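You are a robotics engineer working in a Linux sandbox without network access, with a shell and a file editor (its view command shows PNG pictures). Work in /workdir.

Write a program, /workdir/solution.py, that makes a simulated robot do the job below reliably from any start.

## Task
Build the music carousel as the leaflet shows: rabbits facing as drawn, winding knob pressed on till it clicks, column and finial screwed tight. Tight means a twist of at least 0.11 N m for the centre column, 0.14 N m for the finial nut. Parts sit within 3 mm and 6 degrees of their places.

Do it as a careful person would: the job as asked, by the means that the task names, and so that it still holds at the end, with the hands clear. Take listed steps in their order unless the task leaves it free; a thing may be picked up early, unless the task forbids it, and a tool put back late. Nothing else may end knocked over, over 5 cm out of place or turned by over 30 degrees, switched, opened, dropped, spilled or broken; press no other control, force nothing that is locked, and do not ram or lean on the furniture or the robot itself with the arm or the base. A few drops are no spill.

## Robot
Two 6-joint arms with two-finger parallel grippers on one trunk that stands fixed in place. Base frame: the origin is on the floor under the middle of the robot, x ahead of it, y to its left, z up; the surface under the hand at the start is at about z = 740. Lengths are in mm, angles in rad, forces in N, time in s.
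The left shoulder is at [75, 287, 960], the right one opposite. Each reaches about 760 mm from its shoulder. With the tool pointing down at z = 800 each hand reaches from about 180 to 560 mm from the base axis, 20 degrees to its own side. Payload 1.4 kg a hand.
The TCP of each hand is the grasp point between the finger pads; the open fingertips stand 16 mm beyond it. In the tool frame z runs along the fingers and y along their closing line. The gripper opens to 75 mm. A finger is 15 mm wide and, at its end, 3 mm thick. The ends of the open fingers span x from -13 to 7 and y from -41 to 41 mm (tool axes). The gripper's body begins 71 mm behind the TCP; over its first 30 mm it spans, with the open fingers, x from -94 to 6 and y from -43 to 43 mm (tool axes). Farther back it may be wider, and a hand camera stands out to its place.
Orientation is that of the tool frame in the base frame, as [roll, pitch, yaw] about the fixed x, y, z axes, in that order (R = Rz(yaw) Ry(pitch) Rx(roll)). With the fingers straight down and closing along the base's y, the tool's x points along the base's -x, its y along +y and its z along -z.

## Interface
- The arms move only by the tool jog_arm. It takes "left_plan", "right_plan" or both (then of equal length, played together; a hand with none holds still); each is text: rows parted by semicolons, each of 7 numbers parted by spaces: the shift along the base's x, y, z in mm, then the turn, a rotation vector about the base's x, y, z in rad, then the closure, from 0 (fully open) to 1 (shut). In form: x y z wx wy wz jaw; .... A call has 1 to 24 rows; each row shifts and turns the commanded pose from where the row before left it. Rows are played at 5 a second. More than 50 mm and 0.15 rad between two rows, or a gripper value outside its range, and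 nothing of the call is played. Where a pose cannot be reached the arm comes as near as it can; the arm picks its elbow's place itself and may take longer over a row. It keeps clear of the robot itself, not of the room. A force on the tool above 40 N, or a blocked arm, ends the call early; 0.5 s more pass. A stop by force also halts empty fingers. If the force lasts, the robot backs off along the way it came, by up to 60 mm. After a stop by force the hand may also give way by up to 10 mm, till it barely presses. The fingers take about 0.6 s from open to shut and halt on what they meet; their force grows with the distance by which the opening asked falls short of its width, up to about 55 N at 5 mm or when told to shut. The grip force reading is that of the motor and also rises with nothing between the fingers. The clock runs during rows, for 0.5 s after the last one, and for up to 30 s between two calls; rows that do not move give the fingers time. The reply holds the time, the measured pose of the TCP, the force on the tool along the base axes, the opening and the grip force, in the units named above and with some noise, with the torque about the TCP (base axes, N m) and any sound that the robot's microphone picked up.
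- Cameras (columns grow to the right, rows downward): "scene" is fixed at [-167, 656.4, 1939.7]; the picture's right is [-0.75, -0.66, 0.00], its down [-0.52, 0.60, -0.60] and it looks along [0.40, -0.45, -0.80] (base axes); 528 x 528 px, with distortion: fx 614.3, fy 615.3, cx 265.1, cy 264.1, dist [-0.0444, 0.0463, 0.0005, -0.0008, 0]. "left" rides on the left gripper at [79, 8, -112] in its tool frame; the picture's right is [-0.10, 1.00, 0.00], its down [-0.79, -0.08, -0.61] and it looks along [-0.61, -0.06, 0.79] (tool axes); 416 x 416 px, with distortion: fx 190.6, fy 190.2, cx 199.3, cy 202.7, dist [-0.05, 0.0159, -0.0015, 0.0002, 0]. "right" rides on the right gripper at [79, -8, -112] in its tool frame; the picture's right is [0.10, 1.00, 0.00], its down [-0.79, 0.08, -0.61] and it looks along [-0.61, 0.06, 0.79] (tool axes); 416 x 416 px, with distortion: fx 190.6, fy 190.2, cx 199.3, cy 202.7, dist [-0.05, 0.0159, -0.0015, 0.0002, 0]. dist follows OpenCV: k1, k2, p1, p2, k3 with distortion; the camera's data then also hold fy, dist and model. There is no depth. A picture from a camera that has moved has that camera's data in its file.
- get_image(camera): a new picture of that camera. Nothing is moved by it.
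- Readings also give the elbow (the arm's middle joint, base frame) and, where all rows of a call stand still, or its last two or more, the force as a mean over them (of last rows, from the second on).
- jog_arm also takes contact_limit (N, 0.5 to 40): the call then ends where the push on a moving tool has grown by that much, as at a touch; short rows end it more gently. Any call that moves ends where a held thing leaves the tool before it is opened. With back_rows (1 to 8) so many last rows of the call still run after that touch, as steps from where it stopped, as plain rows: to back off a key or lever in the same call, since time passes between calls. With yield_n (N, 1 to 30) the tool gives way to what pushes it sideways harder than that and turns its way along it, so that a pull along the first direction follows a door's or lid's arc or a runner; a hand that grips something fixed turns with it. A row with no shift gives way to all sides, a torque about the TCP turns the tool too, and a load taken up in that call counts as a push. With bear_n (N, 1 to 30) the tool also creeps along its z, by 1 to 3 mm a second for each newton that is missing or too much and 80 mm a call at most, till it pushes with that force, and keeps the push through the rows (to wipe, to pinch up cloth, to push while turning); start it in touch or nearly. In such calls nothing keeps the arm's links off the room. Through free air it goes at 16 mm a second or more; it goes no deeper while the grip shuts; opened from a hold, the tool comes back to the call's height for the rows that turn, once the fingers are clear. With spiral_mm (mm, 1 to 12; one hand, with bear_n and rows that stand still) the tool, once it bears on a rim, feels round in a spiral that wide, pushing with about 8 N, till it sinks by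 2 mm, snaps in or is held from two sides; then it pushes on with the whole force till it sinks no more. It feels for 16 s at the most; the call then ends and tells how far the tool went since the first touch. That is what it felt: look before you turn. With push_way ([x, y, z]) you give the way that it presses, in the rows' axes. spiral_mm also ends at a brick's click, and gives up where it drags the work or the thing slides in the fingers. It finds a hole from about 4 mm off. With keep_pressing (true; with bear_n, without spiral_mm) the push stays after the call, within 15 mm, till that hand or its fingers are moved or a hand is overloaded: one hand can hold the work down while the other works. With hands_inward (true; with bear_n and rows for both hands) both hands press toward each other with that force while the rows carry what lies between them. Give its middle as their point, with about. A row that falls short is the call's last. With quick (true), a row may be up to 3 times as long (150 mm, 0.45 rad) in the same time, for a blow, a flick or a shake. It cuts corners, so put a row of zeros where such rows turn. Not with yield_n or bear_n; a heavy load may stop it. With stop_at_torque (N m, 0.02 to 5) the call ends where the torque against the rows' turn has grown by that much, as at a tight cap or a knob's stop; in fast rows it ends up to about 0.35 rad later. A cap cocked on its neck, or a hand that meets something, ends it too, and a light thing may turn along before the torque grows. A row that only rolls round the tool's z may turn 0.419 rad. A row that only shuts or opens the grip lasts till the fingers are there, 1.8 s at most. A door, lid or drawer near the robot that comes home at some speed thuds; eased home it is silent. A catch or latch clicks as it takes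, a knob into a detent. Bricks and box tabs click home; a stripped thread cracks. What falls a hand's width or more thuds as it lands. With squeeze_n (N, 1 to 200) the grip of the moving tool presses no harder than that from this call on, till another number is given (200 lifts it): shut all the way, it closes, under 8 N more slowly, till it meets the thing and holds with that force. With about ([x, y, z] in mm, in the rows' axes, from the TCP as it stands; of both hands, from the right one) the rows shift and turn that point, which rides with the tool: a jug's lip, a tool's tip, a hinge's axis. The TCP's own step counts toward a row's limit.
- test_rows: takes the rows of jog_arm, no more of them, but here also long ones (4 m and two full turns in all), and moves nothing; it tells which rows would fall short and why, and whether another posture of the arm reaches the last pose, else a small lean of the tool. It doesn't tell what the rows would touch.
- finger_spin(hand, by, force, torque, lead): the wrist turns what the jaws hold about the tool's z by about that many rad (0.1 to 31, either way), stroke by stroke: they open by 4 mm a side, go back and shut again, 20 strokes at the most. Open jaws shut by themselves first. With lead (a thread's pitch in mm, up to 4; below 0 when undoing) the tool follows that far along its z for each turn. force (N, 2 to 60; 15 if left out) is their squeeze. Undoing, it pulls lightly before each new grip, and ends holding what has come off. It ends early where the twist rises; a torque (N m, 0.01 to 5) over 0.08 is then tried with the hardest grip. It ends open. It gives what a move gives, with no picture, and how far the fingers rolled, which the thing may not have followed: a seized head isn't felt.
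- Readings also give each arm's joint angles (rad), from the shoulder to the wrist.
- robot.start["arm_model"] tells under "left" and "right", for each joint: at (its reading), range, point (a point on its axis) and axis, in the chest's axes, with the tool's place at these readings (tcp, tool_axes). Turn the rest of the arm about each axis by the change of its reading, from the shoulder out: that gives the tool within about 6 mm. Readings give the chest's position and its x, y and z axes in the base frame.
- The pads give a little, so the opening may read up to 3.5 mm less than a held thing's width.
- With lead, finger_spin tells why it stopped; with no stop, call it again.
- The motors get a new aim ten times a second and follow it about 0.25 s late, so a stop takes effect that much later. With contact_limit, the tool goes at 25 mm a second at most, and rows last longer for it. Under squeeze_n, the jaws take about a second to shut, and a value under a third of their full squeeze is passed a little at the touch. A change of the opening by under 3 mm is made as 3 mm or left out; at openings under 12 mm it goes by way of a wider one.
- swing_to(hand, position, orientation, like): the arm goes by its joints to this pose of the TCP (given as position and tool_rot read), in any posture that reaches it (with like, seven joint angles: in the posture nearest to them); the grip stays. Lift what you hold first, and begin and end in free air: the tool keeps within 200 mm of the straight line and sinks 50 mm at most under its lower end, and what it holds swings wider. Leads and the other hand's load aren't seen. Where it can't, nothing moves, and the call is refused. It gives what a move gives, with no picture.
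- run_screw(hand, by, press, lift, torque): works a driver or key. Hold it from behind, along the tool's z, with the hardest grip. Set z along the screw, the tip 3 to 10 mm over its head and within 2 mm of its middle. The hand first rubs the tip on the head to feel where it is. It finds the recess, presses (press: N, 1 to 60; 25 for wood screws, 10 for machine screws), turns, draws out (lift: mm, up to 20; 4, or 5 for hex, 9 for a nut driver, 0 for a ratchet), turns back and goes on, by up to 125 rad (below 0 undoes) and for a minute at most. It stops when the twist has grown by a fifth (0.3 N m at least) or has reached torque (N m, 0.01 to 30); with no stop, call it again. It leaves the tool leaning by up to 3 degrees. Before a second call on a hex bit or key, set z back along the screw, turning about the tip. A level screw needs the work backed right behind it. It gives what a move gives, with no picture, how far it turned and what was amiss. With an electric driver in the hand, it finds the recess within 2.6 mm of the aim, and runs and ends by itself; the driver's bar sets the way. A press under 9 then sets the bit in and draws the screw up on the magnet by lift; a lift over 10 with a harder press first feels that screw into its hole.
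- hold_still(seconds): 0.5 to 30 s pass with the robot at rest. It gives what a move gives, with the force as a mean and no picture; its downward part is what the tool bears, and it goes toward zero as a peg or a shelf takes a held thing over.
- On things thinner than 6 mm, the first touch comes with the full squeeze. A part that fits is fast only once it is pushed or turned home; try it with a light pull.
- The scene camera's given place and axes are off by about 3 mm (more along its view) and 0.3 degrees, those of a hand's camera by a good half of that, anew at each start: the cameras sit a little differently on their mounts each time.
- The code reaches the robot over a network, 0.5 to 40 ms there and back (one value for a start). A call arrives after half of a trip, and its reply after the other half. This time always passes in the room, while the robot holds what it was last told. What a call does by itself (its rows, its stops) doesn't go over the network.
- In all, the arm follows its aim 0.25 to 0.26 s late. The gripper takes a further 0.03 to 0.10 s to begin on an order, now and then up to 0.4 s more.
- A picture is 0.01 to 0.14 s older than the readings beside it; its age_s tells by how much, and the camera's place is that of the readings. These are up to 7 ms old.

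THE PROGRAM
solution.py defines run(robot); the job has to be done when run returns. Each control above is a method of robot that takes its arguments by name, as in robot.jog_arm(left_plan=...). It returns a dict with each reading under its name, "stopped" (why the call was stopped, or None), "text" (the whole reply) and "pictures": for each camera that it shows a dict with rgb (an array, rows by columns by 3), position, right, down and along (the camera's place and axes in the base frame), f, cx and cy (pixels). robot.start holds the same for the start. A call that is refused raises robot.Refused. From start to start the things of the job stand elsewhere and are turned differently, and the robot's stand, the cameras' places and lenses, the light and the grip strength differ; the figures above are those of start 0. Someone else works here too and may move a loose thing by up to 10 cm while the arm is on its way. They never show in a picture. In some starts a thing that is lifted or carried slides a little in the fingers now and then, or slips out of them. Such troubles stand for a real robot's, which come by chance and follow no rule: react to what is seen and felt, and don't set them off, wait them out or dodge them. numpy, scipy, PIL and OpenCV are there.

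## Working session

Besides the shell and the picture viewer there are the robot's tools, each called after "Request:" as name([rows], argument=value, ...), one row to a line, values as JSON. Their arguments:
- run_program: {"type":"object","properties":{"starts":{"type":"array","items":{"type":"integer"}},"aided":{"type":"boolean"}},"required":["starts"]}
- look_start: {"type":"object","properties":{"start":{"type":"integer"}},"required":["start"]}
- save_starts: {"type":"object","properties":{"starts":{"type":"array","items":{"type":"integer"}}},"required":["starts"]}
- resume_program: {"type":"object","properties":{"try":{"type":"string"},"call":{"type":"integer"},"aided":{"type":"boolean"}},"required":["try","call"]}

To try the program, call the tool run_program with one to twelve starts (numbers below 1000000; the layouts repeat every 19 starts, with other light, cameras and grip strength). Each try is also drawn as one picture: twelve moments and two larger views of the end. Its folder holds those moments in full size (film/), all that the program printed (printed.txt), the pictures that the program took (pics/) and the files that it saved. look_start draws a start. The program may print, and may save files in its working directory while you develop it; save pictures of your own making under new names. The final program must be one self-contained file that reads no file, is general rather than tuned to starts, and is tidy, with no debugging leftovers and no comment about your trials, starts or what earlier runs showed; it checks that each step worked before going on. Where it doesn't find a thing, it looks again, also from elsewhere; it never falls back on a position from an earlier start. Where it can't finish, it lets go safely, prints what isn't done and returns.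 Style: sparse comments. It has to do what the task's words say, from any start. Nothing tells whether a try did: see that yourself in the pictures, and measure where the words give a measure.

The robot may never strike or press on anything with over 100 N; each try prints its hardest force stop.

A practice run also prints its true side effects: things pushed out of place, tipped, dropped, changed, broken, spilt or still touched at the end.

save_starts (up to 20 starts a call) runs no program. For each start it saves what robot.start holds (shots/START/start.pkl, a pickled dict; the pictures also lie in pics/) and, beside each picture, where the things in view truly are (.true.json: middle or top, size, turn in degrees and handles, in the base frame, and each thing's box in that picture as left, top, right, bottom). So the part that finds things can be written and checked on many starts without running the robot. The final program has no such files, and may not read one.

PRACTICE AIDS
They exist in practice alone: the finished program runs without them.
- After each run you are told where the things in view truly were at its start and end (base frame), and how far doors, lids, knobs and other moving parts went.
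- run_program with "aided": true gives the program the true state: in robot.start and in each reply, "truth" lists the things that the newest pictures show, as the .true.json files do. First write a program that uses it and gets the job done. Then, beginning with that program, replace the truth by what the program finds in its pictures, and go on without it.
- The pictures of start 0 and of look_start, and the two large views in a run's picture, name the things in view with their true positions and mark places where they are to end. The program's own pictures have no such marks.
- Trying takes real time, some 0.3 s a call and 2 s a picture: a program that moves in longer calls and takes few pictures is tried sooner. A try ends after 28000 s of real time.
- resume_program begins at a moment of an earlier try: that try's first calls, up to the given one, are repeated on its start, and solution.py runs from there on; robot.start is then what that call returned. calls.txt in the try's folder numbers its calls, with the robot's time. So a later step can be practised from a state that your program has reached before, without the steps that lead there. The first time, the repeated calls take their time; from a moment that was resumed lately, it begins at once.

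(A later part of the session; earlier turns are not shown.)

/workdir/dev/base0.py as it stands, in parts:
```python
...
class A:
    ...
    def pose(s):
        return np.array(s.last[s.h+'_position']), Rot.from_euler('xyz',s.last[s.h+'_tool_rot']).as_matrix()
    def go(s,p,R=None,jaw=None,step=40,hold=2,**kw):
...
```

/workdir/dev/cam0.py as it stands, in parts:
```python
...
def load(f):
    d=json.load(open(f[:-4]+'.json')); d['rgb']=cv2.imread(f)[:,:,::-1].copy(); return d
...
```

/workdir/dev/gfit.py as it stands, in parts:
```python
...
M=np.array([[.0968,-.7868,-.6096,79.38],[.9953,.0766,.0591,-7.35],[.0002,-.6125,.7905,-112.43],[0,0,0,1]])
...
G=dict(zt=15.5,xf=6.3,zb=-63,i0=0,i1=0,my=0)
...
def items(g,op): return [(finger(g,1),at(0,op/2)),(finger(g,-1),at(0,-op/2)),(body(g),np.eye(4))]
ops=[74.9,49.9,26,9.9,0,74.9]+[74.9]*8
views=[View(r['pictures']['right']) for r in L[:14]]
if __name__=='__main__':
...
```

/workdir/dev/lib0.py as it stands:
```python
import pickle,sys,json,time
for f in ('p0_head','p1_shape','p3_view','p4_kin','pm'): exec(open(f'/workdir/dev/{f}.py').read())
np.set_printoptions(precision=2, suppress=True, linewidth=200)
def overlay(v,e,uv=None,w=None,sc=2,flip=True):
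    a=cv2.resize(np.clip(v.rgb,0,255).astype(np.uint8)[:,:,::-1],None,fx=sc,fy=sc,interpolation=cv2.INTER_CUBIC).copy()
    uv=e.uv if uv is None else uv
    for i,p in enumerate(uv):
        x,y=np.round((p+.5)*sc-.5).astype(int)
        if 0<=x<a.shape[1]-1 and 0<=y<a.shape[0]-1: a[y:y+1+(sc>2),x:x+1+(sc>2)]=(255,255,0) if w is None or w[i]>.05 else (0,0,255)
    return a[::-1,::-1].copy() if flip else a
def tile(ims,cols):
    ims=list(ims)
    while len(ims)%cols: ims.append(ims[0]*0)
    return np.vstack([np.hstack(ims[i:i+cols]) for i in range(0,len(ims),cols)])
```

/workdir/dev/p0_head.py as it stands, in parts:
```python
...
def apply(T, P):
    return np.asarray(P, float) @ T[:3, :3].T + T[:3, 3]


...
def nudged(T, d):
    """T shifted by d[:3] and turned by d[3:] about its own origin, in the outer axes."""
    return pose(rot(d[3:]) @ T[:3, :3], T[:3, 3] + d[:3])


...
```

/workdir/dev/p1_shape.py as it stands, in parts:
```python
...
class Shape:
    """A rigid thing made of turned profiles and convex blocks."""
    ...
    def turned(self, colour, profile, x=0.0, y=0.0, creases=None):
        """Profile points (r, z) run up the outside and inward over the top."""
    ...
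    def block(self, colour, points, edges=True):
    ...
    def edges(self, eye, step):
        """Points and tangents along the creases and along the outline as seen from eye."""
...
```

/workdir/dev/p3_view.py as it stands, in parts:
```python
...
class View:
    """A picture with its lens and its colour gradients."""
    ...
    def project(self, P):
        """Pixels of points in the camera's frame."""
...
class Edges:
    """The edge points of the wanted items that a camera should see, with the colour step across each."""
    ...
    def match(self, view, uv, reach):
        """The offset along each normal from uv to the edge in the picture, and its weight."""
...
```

View /workdir/v/a.png

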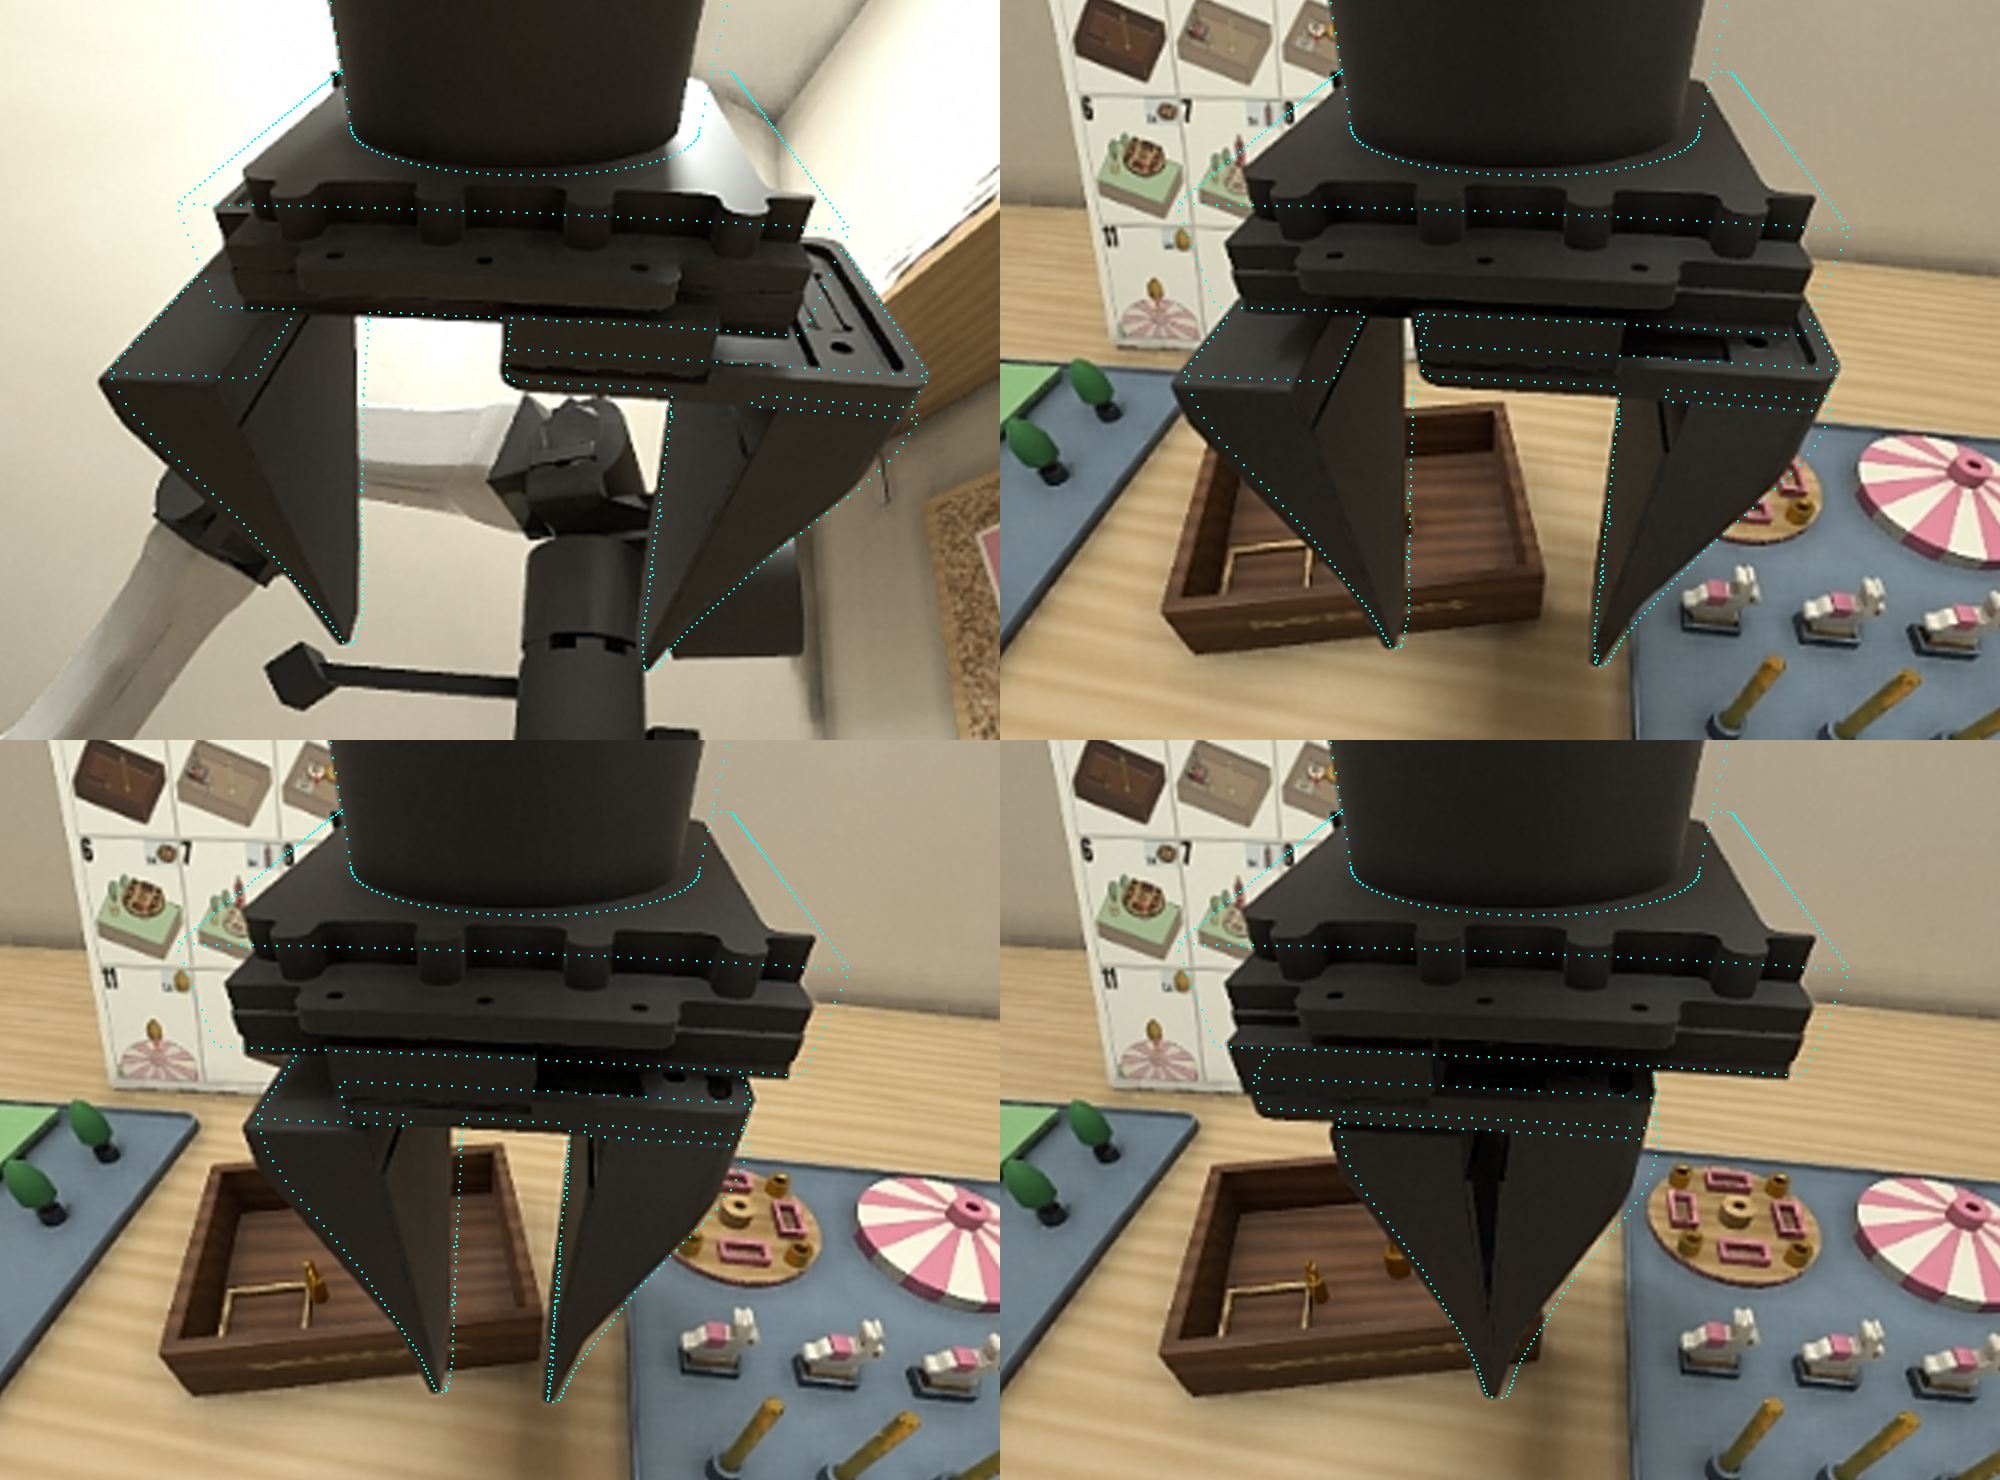

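```bash
cd /workdir; cat > dev/gfit2.py <<'E'
__name__='x'
exec(open('/workdir/dev/gfit.py').read())
G.update(by=39.5,bx=0,bz=-70,ty=37,tz=-87,tx=-5,cr=28.5)
def body(g):
    return Shape().block(DARK,[(x,y,z) for x in (g['bx'],-88) for y in (-g['by'],g['by']) for z in (g['bz'],-80)]).block(DARK,[(x,y,z) for x in (g['tx'],-83) for y in (-g['ty'],g['ty']) for z in (g['tz'],-80)]).turned(DARK,[(g['cr'],-170),(g['cr'],g['tz'])],g['cx'])
def rows(v,cam,G,op,free,reach,mirror=False):
    it=items(G,op); e=Edges(v,cam,it,range(3),1.5); off,w=e.match(v,e.uv,reach); w=w*(e.size>.8)
    J=np.zeros((len(w),len(free)+6)); ci=inv(cam)
    Pw=np.zeros_like(e.point)
    for k in range(3): Pw[e.item==k]=apply(it[k][1],e.point[e.item==k])
    u0=v.project(apply(ci,Pw))
    for k in range(6):
        d=np.zeros(6); d[k]=1e-2 if k<3 else 1e-4
        J[:,len(free)+k]=((v.project(apply(inv(nudged(cam,d)),Pw))-u0)*e.normal).sum(1)/d[k]
    for j,n in enumerate(free):
        g=dict(G); g[n]+=1e-3; it2=items(g,op)
        for k in range(3):
            m=e.item==k
            if not m.any(): continue
            s,T=it2[k]; eye=apply(inv(T),cam[:3,3]); P=s.edges(eye,e.step[m][0])[0]; P0=it[k][0].edges(eye,e.step[m][0])[0]
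            if P.shape!=P0.shape or np.abs(P-P0).max()>.1: continue
            J[m,j]=((v.project(apply(ci@T,P[e.index[m]]))-e.uv[m])*e.normal[m]).sum(1)/1e-3
    return J,off,w,e
free=[k for k in G if k not in ('my','xf','zt','b6','b7','cx','bz1','b5')]
cam=M.copy()
for reach in (6,4,3,2.5,2,2):
    R=[rows(views[k],cam,G,ops[k],free,reach) for k in (0,1,2,3,4,6)]
    J=np.vstack([r[0] for r in R]); off=np.concatenate([r[1] for r in R]); w=np.concatenate([r[2] for r in R])
    Pr=np.diag(np.r_[np.ones(len(free))*3,np.ones(3)*1,np.ones(3)*1e8]); x=np.zeros(J.shape[1])
    for _ in range(6):
        r=off-J@x; ww=w/(1+(r/(reach*.25))**2)*4
        x=np.linalg.solve(J.T@(J*ww[:,None])+Pr,J.T@(ww*off))
    for j,n in enumerate(free): G[n]+=x[j]
    cam=nudged(cam,x[len(free):]); print(reach,np.median(np.abs(r[w>.2])),gap(cam,M))
print({k:round(float(v),1) for k,v in G.items()})
ims=[]
for k in (6,1,2,4):
    J,off,w,e=rows(views[k],cam,G,ops[k],[],2); ims.append(overlay(views[k],e,w=w,sc=3)[60:800,150:1150])
cv2.imwrite('/workdir/v/a.png',tile(ims,2))
out=[]
for s in range(19):
    st=pickle.load(open(f'/workdir/shots/{s}/start.pkl','rb'))
    for h in ('right','left'):
        p=st['pictures'][h]; v=View(p)
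        T=pose(Rotation.from_euler('xyz',st[h+'_tool_rot']).as_matrix(),st[h+'_position']); g=inv(T)@v.given
        if h=='left':
            p=dict(p); p['rgb']=p['rgb'][:,::-1]; p['cx']=415-p['cx']; p['dist']=np.array(p['dist'])*[1,1,1,-1,1]; v=View(p)
            g=np.diag([1,-1,1,1])@g@np.diag([-1,1,1,1])
        c=g.copy()
        for reach in (7,5,3,2,2):
            J,off,w,e=rows(v,c,G,st[h+'_opening'],[],reach); x=np.zeros(6); Pr=np.diag(1/np.array([2,2,2,.004,.004,.004])**2); x0=gap(g,c)
            for _ in range(5):
                r=off-J@x; ww=w/(1+(r/(reach*.25))**2)
                x=np.linalg.solve(J.T@(J*ww[:,None])+Pr,J.T@(ww*off)+Pr@x0)
            c=nudged(c,x)
        d=gap(c,M)*[1,1,1,1e3,1e3,1e3]; out.append(d); print(s,h,gap(g,M)*[1,1,1,1e3,1e3,1e3],d,round(np.median(np.abs(r[w>.2])),2),(w>.2).sum())
out=np.array(out); print(out[::2].mean(0),out[1::2].mean(0),out.std(0))
pickle.dump((G,cam),open('/workdir/dev/grip.pkl','wb'))
E
python dev/gfit2.py
```

```text
6 0.324239029801094 [-0.15 -1.67 -2.19 -0.    0.    0.  ]
4 0.21185286605085124 [-0.3 -1.8 -3.3 -0.  -0.   0. ]
3 0.18956491989752933 [-0.45 -1.81 -3.81 -0.   -0.    0.  ]
2.5 0.18871372303719203 [-0.63 -1.82 -4.22 -0.   -0.    0.  ]
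2 0.1816294683202955 [-0.77 -1.82 -4.55 -0.   -0.    0.  ]
2 0.1921417604687526 [-0.72 -1.83 -4.91 -0.   -0.    0.  ]
{'zt': 15.5, 'xf': 6.3, 'zb': -66.8, 'i0': -0.3, 'i1': 3.2, 'my': 0.0, 'b0': 2.0, 'o0': 0.7, 'b1': -17.3, 'o1': 4.4, 'b2': -27.2, 'o2': 5.7, 'b3': -41.7, 'o3': 12.3, 'b4': -51.4, 'o4': 17.6, 'b5': -68.0, 'o5': 20.8, 'b6': -94.0, 'o6': 23.2, 'b7': -94.0, 'o7': 24.6, 'bx': -13.2, 'by': 43.9, 'bz': -68.6, 'bz1': -85.0, 'cr': 28.2, 'cx': -44.0, 'px': 2.3, 'pz0': -73.3, 'pz1': -65.8, 'py': -35.4, 'po': 25.4, 'ty': 36.7, 'tz': -90.5, 'tx': -12.7}
0 right [-0.31  0.21 -0.15 -0.74  2.27 -2.83] [-2.03 -1.14 -5.09 -0.91  2.31 -1.07] 0.22 397
0 left [ 0.29 -0.24  0.64  0.16  0.36  2.54] [ 0.14  1.92 -2.83  3.74 -1.73  1.82] 0.26 596
1 right [-0.61 -0.96  0.24  1.88  2.15 -2.62] [-2.58 -1.44 -3.21 -1.9  -0.27 -2.53] 0.18 585
1 left [-1.25 -0.04  0.49 -0.98  2.52 -0.85] [-1.85  0.98 -2.32 -0.32 -1.04  2.63] 0.18 601
2 right [-0.51 -0.25  0.51 -0.43 -0.65  1.32] [-1.26  1.34 -3.73 -0.07  1.6   1.26] 0.22 572
2 left [-0.21 -0.94  0.35  1.08 -0.73 -1.62] [-2.21  0.38 -1.29 -2.16 -0.13  3.33] 0.2 594
3 right [-0.97 -0.51  0.01 -0.9  -0.38 -1.75] [-0.03  0.28 -4.34 -3.42  0.66  0.24] 0.49 381
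3 left [-1.23 -0.92  0.37  1.21 -1.08  0.65] [-0.44  0.88 -2.66  0.08 -1.28  2.71] 0.25 583
4 right [-0.63  0.28  0.14 -0.86  0.27 -0.55] [-1.46  0.48 -4.14 -5.2   2.29  0.69] 0.27 397
4 left [ 0.08 -1.51  0.71  1.94 -0.6   0.16] [ 0.79  1.34 -6.7   4.98  0.86  0.23] 0.41 361
5 right [ 0.33 -0.6   0.38 -1.   -0.67 -0.4 ] [ 0.58  1.99 -4.84 -0.07  0.81  0.37] 0.29 572
5 left [-0.08  0.5   0.41  0.62 -0.12 -1.12] [-1.87 -0.3  -1.74  0.84 -1.65  1.75] 0.22 581
6 right [-0.69  0.62 -0.1   0.1  -0.28 -0.79] [ 0.98 -0.86 -5.51 -0.46  0.56 -0.14] 0.24 597
6 left [ 0.46 -1.53  0.57  0.38 -1.51  0.42] [-0.04 -0.34 -5.04  0.23 -3.06  0.42] 0.46 360
7 right [ 0.07 -0.04  0.39  0.21 -1.15  0.21] [ 2.49  0.98 -7.33 -0.46 -2.58  3.91] 0.21 387
7 left [ 0.21  0.46  0.39  0.26 -0.41 -0.7 ] [-3.73  1.41  0.48  1.62 -0.54  4.56] 0.25 594
8 right [-0.1  -0.02  0.2  -1.42 -0.08 -0.77] [-1.12 -1.56 -1.94 -1.42 -1.85  2.9 ] 0.6 387
8 left [ 0.4  -0.34  0.25  0.49  0.76 -1.87] [-0.73 -0.06 -3.05 -0.29 -0.56  3.  ] 0.25 601
9 right [ 0.28 -0.86  0.46  0.68  1.9  -1.05] [ 0.8  -1.35 -4.25 -3.39  0.25  1.57] 0.19 445
9 left [-0.45  0.61  0.54 -0.69  2.85 -1.93] [-1.49  0.51 -2.54  2.38 -0.39 -0.35] 0.19 613
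10 right [ 0.43 -0.32  0.5  -0.04 -0.13 -0.05] [-1.51 -0.9  -2.99  1.78 -0.76  0.34] 0.43 389
10 left [ 0.59  0.53  0.54 -1.69 -1.31 -1.41] [-0.68  0.82 -3.12  0.98 -4.36  1.83] 0.29 574
11 right [ 0.32 -0.94  0.43 -1.17 -0.15 -0.65] [-1.51 -0.71 -5.   -1.23 -0.55 -1.82] 0.18 377
11 left [-0.27  0.84  0.48  0.65 -0.21 -1.59] [-2.03  0.68 -2.81  3.14  2.24  0.3 ] 0.27 380
12 right [-0.43 -1.16  0.31  0.22  1.79 -0.67] [ 1.02 -1.21 -4.38 -2.53  1.27  1.2 ] 0.19 589
12 left [-1.24  0.37  0.55 -1.27  1.3  -1.1 ] [-2.02 -0.3  -4.94  0.79  3.63  1.11] 0.22 416
13 right [ 0.1   0.11  0.17 -0.65  1.13 -0.78] [-1.32  0.54 -3.51 -2.25  4.39  0.28] 0.3 359
13 left [ 0.67  0.26  0.75 -0.13 -0.56 -0.08] [-0.56 -0.61 -3.42  1.63  1.37  2.97] 0.37 402
14 right [ 0.23 -0.8   0.18  0.83  0.5  -1.11] [-2.04 -0.15 -4.03 -1.31  1.39  0.6 ] 0.56 375
14 left [-0.61  0.71  0.55 -0.83 -0.01  0.07] [ 0.61 -0.27 -3.42  1.12 -0.1   3.77] 0.46 398
15 right [-0.22 -0.75  0.23  1.44 -1.04 -2.1 ] [ 1.71 -1.62 -5.1  -4.71  0.68 -1.79] 0.25 375
15 left [-1.03  0.67  0.46 -0.54 -0.38  0.53] [-2.43 -0.64 -4.67 -0.19  2.96  3.14] 0.25 380
16 right [-0.85  0.1   0.05 -0.49  1.29  1.29] [-1.66 -0.59 -3.65 -0.4   1.42  4.23] 0.39 402
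16 left [-0.31 -1.24  0.38  0.33  1.84 -3.27] [-1.25 -1.82 -2.8  -0.03 -1.16  0.99] 0.19 570
17 right [-0.18 -0.13  0.04 -2.58  0.86 -0.66] [-0.58 -0.97 -2.93 -2.14 -1.54  0.02] 0.2 578
17 left [ 0.43 -0.39  0.38  1.04  0.54  0.41] [-0.89  1.27 -2.93  2.06 -4.23  0.92] 0.24 592
18 right [-0.02 -1.02  0.42 -1.39  0.61  0.54] [-0.98 -1.06 -1.12 -0.31 -2.02  2.4 ] 0.21 594
18 left [-1.02  0.46  0.35  1.76  0.98 -1.84] [-0.84  1.   -4.16  2.2   2.32  0.12] 0.24 407
[-0.55 -0.42 -4.06 -1.6   0.42  0.67] [-1.13  0.36 -3.16  1.2  -0.36  1.85] [1.29 1.04 1.49 2.16 1.98 1.69]
```

View /workdir/v/a.png

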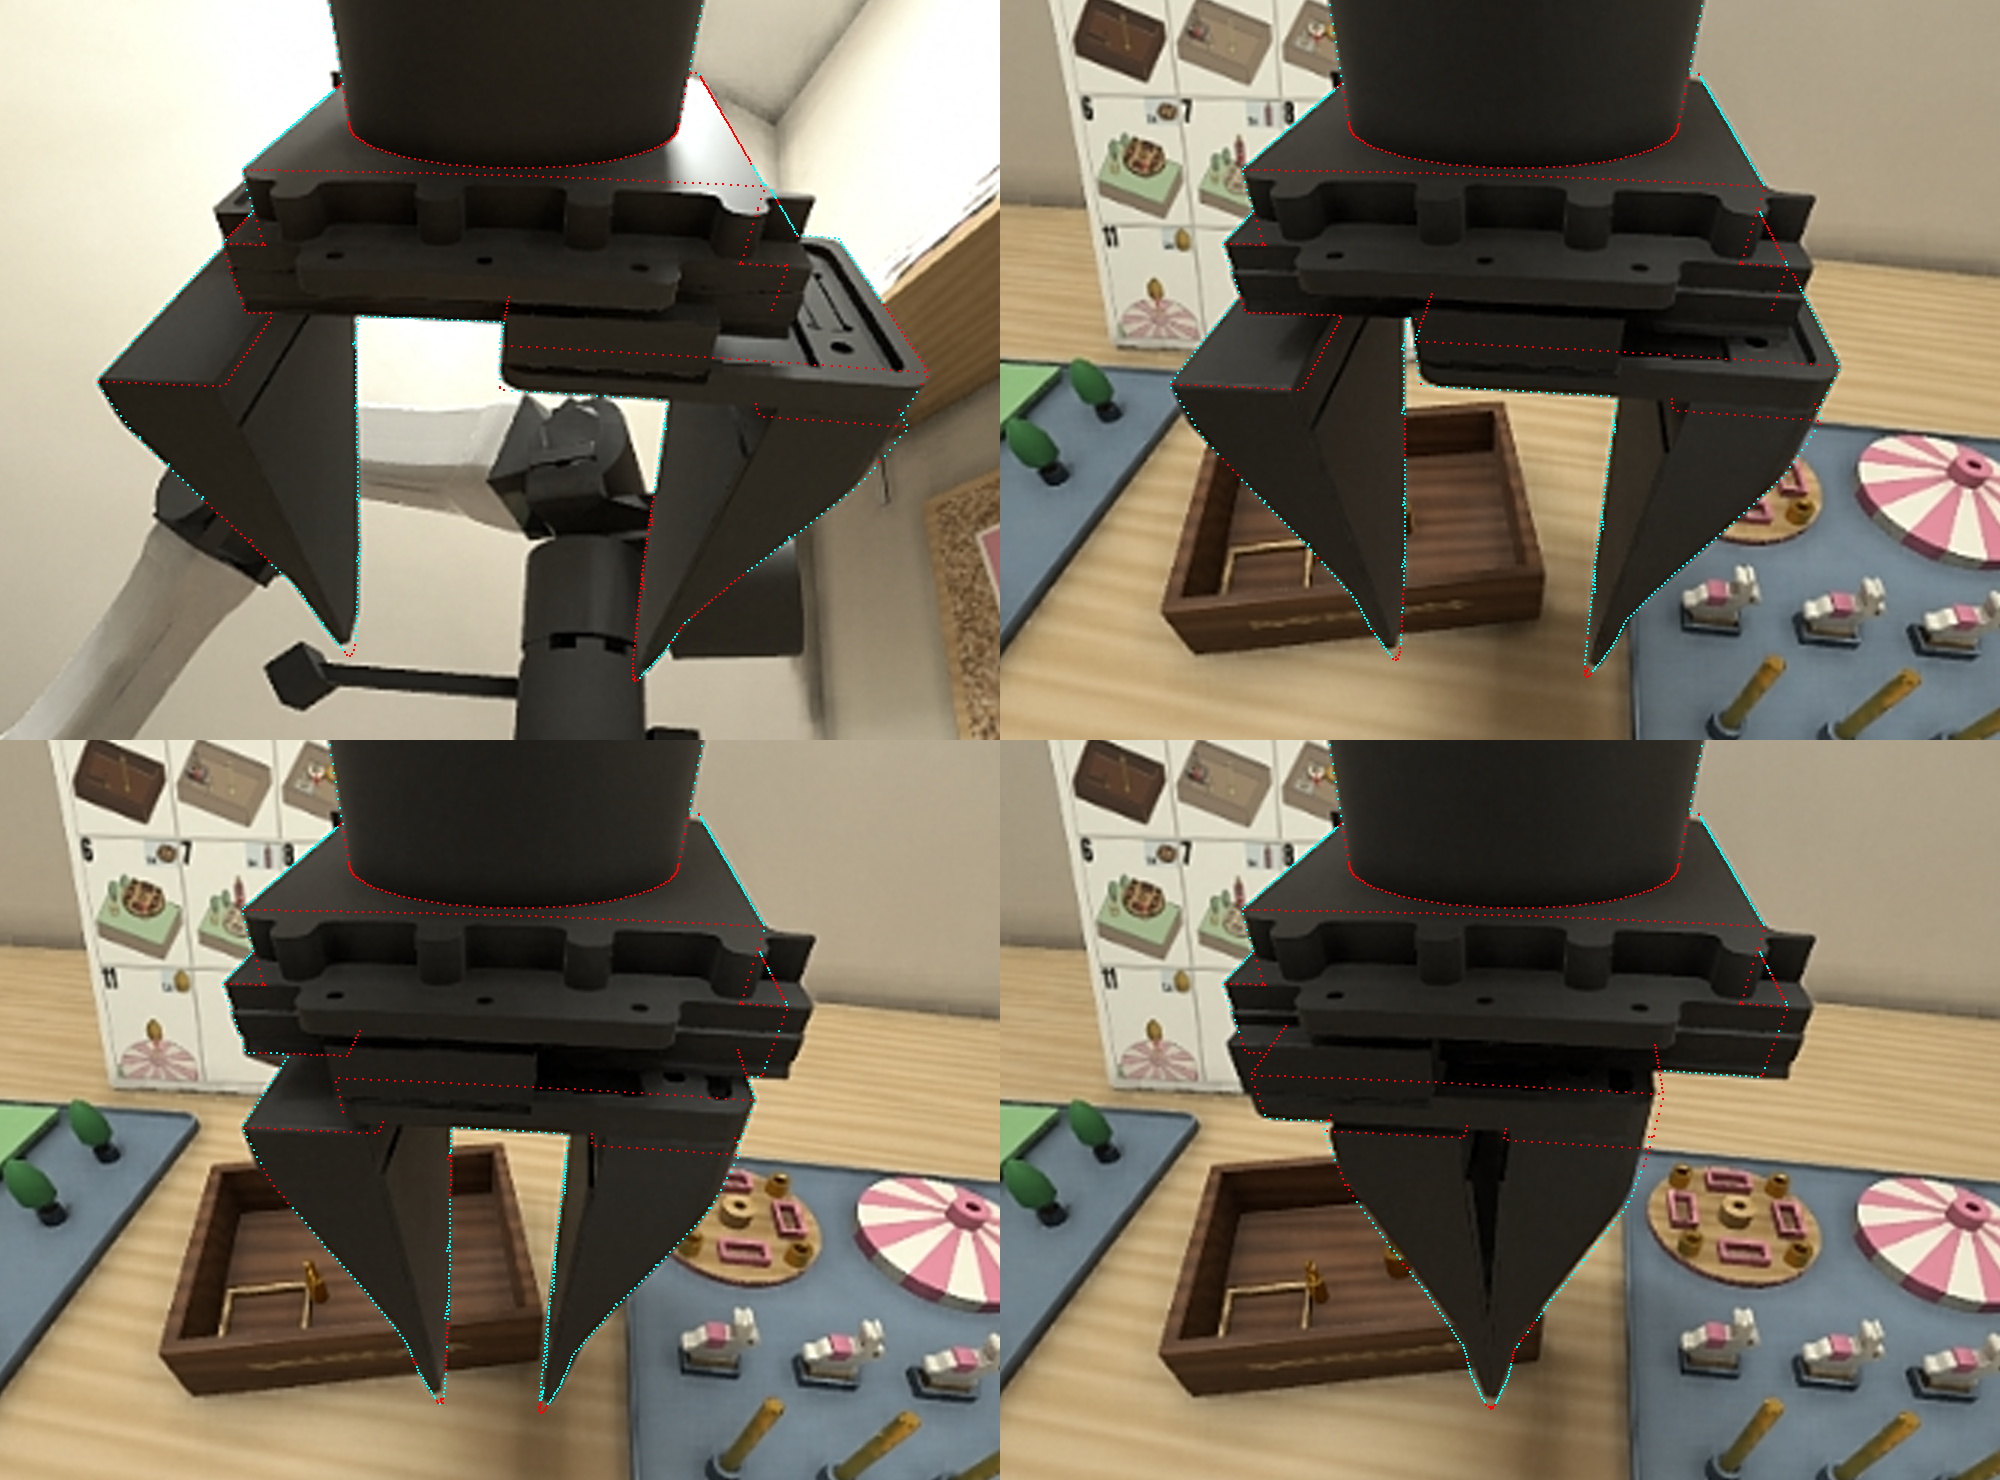

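```bash
cd /workdir; python - <<'E'
s=open('dev/gfit2.py').read()
s=s.replace("G.update(by=39.5,bx=0,bz=-70,ty=37,tz=-87,tx=-5,cr=28.5)","G.update(by=39.5,by2=40,bx=-2,bz=-70,ty=36,tz=-87,tx=-5,cr=28.3,b0=-4,o0=2.3,o1=4.4,o2=6,o3=12,o4=17.5,o5=21,o6=23,o7=24.5,i1=3,xf=6.5,po=24,tb=-83)")
s=s.replace("for y in (-g['by'],g['by'])","for y in (-g['by2'],g['by'])").replace("(g['tx'],-83)","(g['tx'],g['tb'])")
s=s.replace("('my','xf','zt','b6','b7','cx','bz1','b5')","('my','b6','b7','cx','bz1','b5','bx','b0','xf')").replace("cam=M.copy()","cam=nudged(M,np.array([.1,-1.8,-1.3,0,0,0]))").replace("np.ones(3)*1,np.ones(3)*1e8","1e6,1,1e6,np.ones(3)*1e8").replace("(6,4,3,2.5,2,2)","(4,3,2.5,2,2)")
s=s.replace("; print(s,h,gap(g,M)*[1,1,1,1e3,1e3,1e3],d,","; 0 and print(s,h,gap(g,M)*[1,1,1,1e3,1e3,1e3],d,")
open('dev/gfit2.py','w').write(s)
E
python dev/gfit2.py
```

```text
4 0.2555522847566816 [ 0.1  -1.78 -1.3  -0.   -0.    0.  ]
3 0.2033705203286344 [ 0.1 -1.8 -1.3 -0.  -0.   0. ]
2.5 0.18892666931575705 [ 0.1  -1.82 -1.3  -0.   -0.    0.  ]
2 0.1778301870040069 [ 0.1  -1.83 -1.3  -0.   -0.    0.  ]
2 0.1731050799940479 [ 0.1  -1.84 -1.3  -0.   -0.    0.  ]
{'zt': 13.6, 'xf': 6.5, 'zb': -63.3, 'i0': -0.3, 'i1': 3.4, 'my': 0.0, 'b0': -4.0, 'o0': 2.7, 'b1': -19.1, 'o1': 5.2, 'b2': -28.6, 'o2': 7.2, 'b3': -43.6, 'o3': 14.5, 'b4': -53.3, 'o4': 19.6, 'b5': -68.0, 'o5': 22.9, 'b6': -94.0, 'o6': 23.7, 'b7': -94.0, 'o7': 24.5, 'bx': -2.0, 'by': 38.1, 'bz': -70.6, 'bz1': -85.0, 'cr': 28.4, 'cx': -44.0, 'px': 4.5, 'pz0': -67.8, 'pz1': -63.2, 'py': -35.5, 'po': 24.6, 'by2': 41.1, 'ty': 36.7, 'tz': -86.9, 'tx': -6.9, 'tb': -78.3}
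[ 0.51 -0.55 -1.37 -2.55 -0.68  0.44] [-0.26  0.32 -0.18 -0.06 -0.55  2.25] [1.33 1.06 1.99 2.07 1.82 1.71]
```

View /workdir/v/a.png

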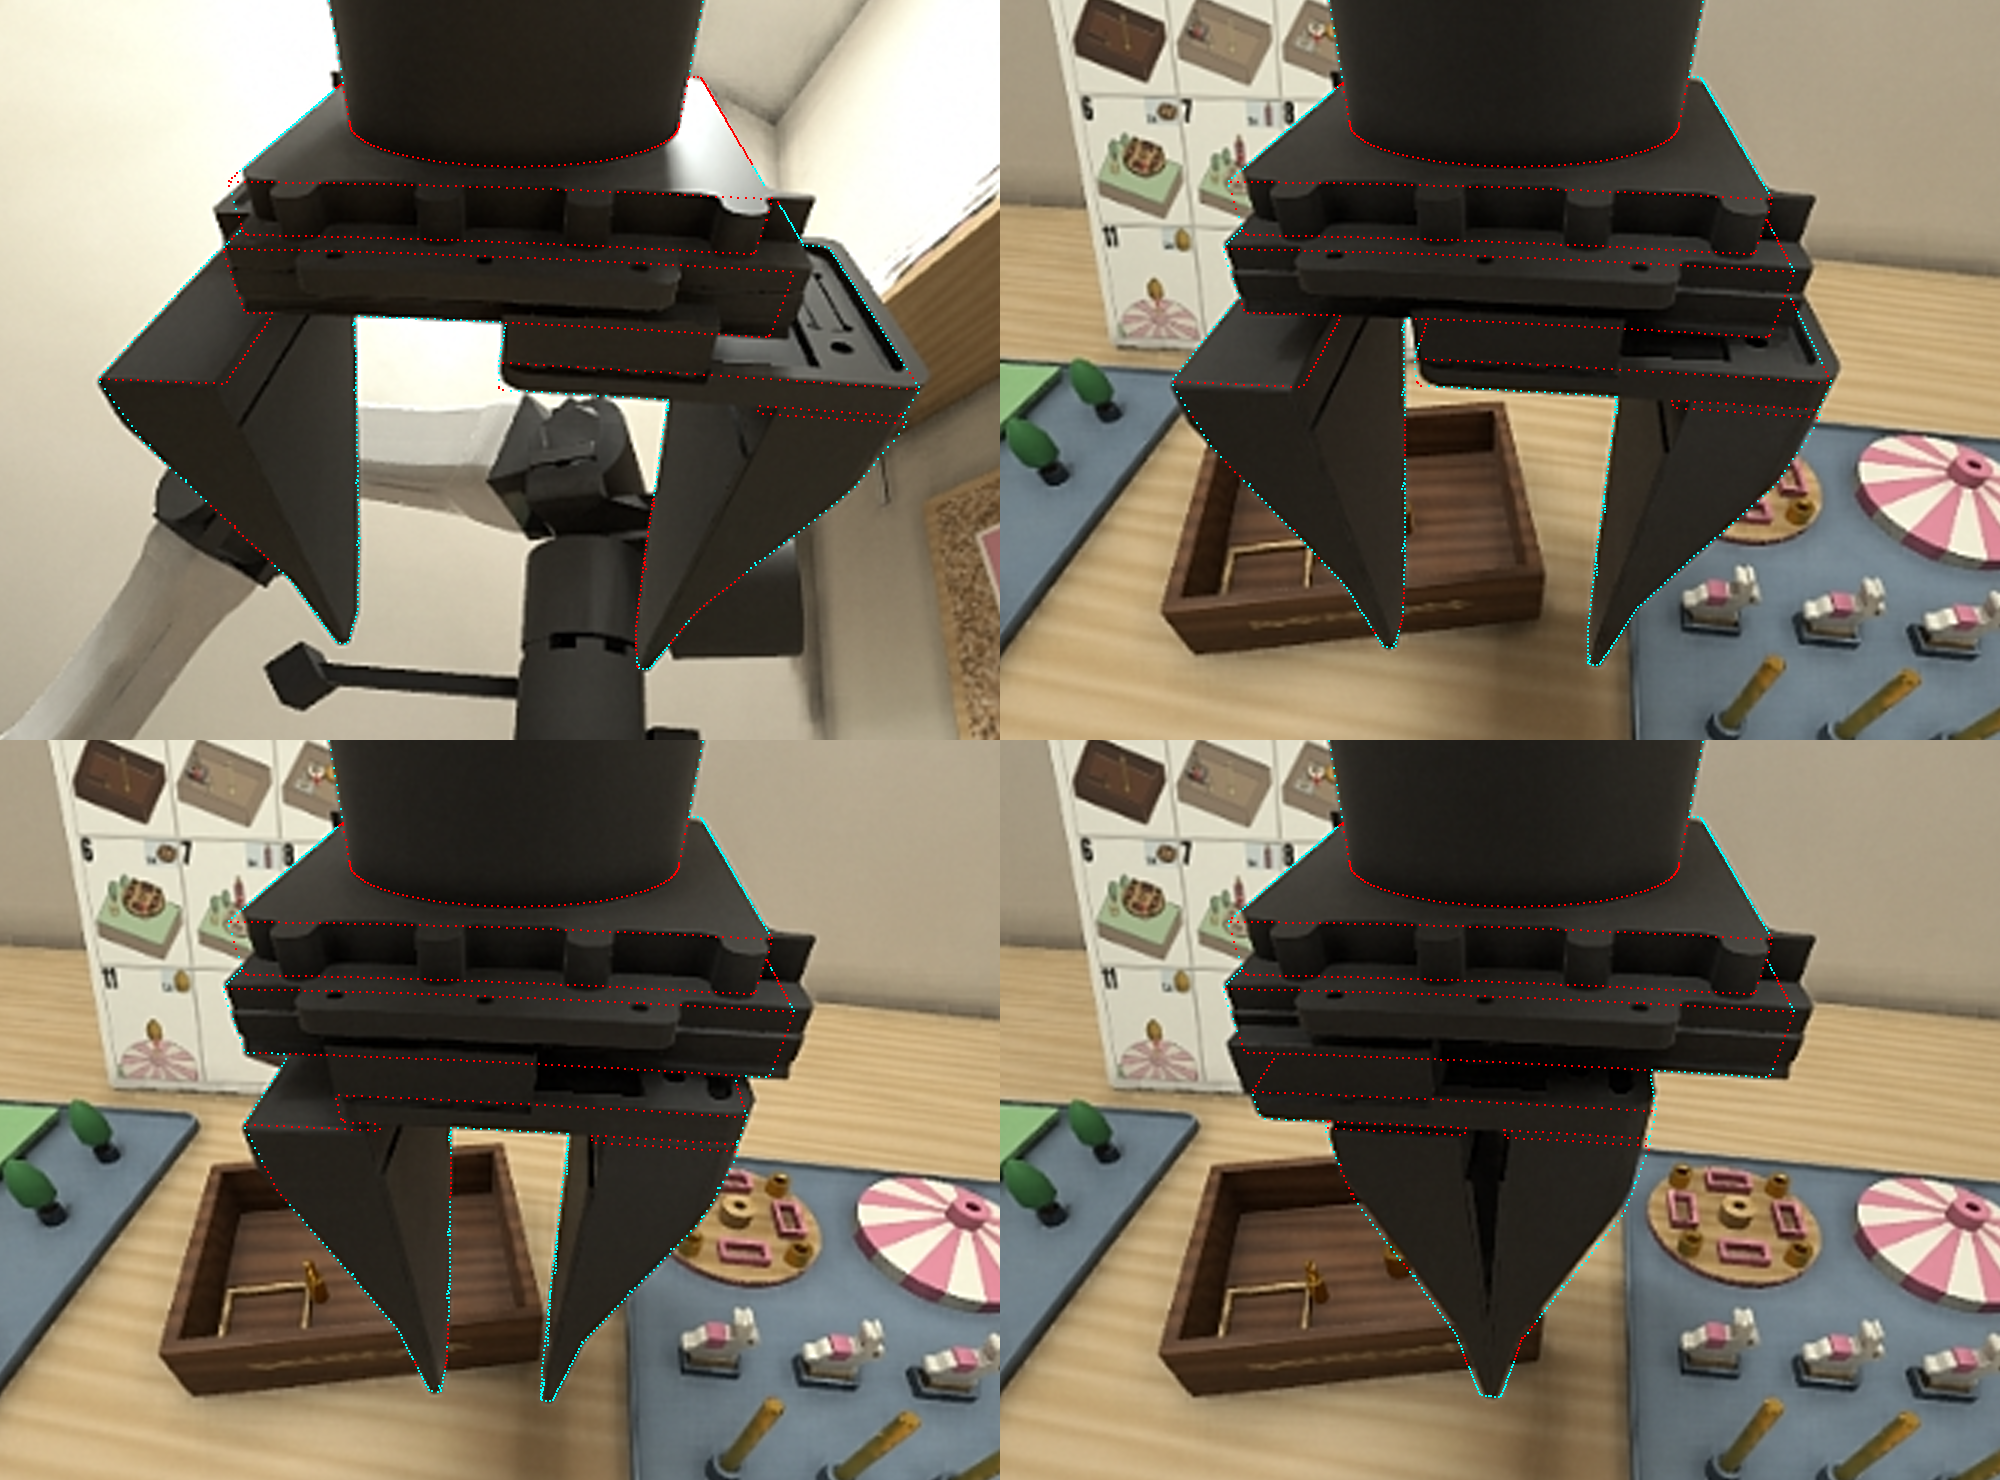

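Request:
save_starts(starts=[100,101,102,103,104,105,106,107,108,109,110,111,112,113,114,115,116,117,118])

```text
shots/100: start.pkl, pics/000_scene.true.json, pics/000_right.true.json, pics/000_left.true.json
shots/101: start.pkl, pics/000_scene.true.json, pics/000_right.true.json, pics/000_left.true.json
shots/102: start.pkl, pics/000_scene.true.json, pics/000_right.true.json, pics/000_left.true.json
shots/103: start.pkl, pics/000_scene.true.json, pics/000_right.true.json, pics/000_left.true.json
shots/104: start.pkl, pics/000_scene.true.json, pics/000_right.true.json, pics/000_left.true.json
shots/105: start.pkl, pics/000_scene.true.json, pics/000_right.true.json, pics/000_left.true.json
shots/106: start.pkl, pics/000_scene.true.json, pics/000_right.true.json, pics/000_left.true.json
shots/107: start.pkl, pics/000_scene.true.json, pics/000_right.true.json, pics/000_left.true.json
shots/108: start.pkl, pics/000_scene.true.json, pics/000_right.true.json, pics/000_left.true.json
shots/109: start.pkl, pics/000_scene.true.json, pics/000_right.true.json, pics/000_left.true.json
shots/110: start.pkl, pics/000_scene.true.json, pics/000_right.true.json, pics/000_left.true.json
shots/111: start.pkl, pics/000_scene.true.json, pics/000_right.true.json, pics/000_left.true.json
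shots/112: start.pkl, pics/000_scene.true.json, pics/000_right.true.json, pics/000_left.true.json
shots/113: start.pkl, pics/000_scene.true.json, pics/000_right.true.json, pics/000_left.true.json
shots/114: start.pkl, pics/000_scene.true.json, pics/000_right.true.json, pics/000_left.true.json
shots/115: start.pkl, pics/000_scene.true.json, pics/000_right.true.json, pics/000_left.true.json
shots/116: start.pkl, pics/000_scene.true.json, pics/000_right.true.json, pics/000_left.true.json
shots/117: start.pkl, pics/000_scene.true.json, pics/000_right.true.json, pics/000_left.true.json
shots/118: start.pkl, pics/000_scene.true.json, pics/000_right.true.json, pics/000_left.true.json
```

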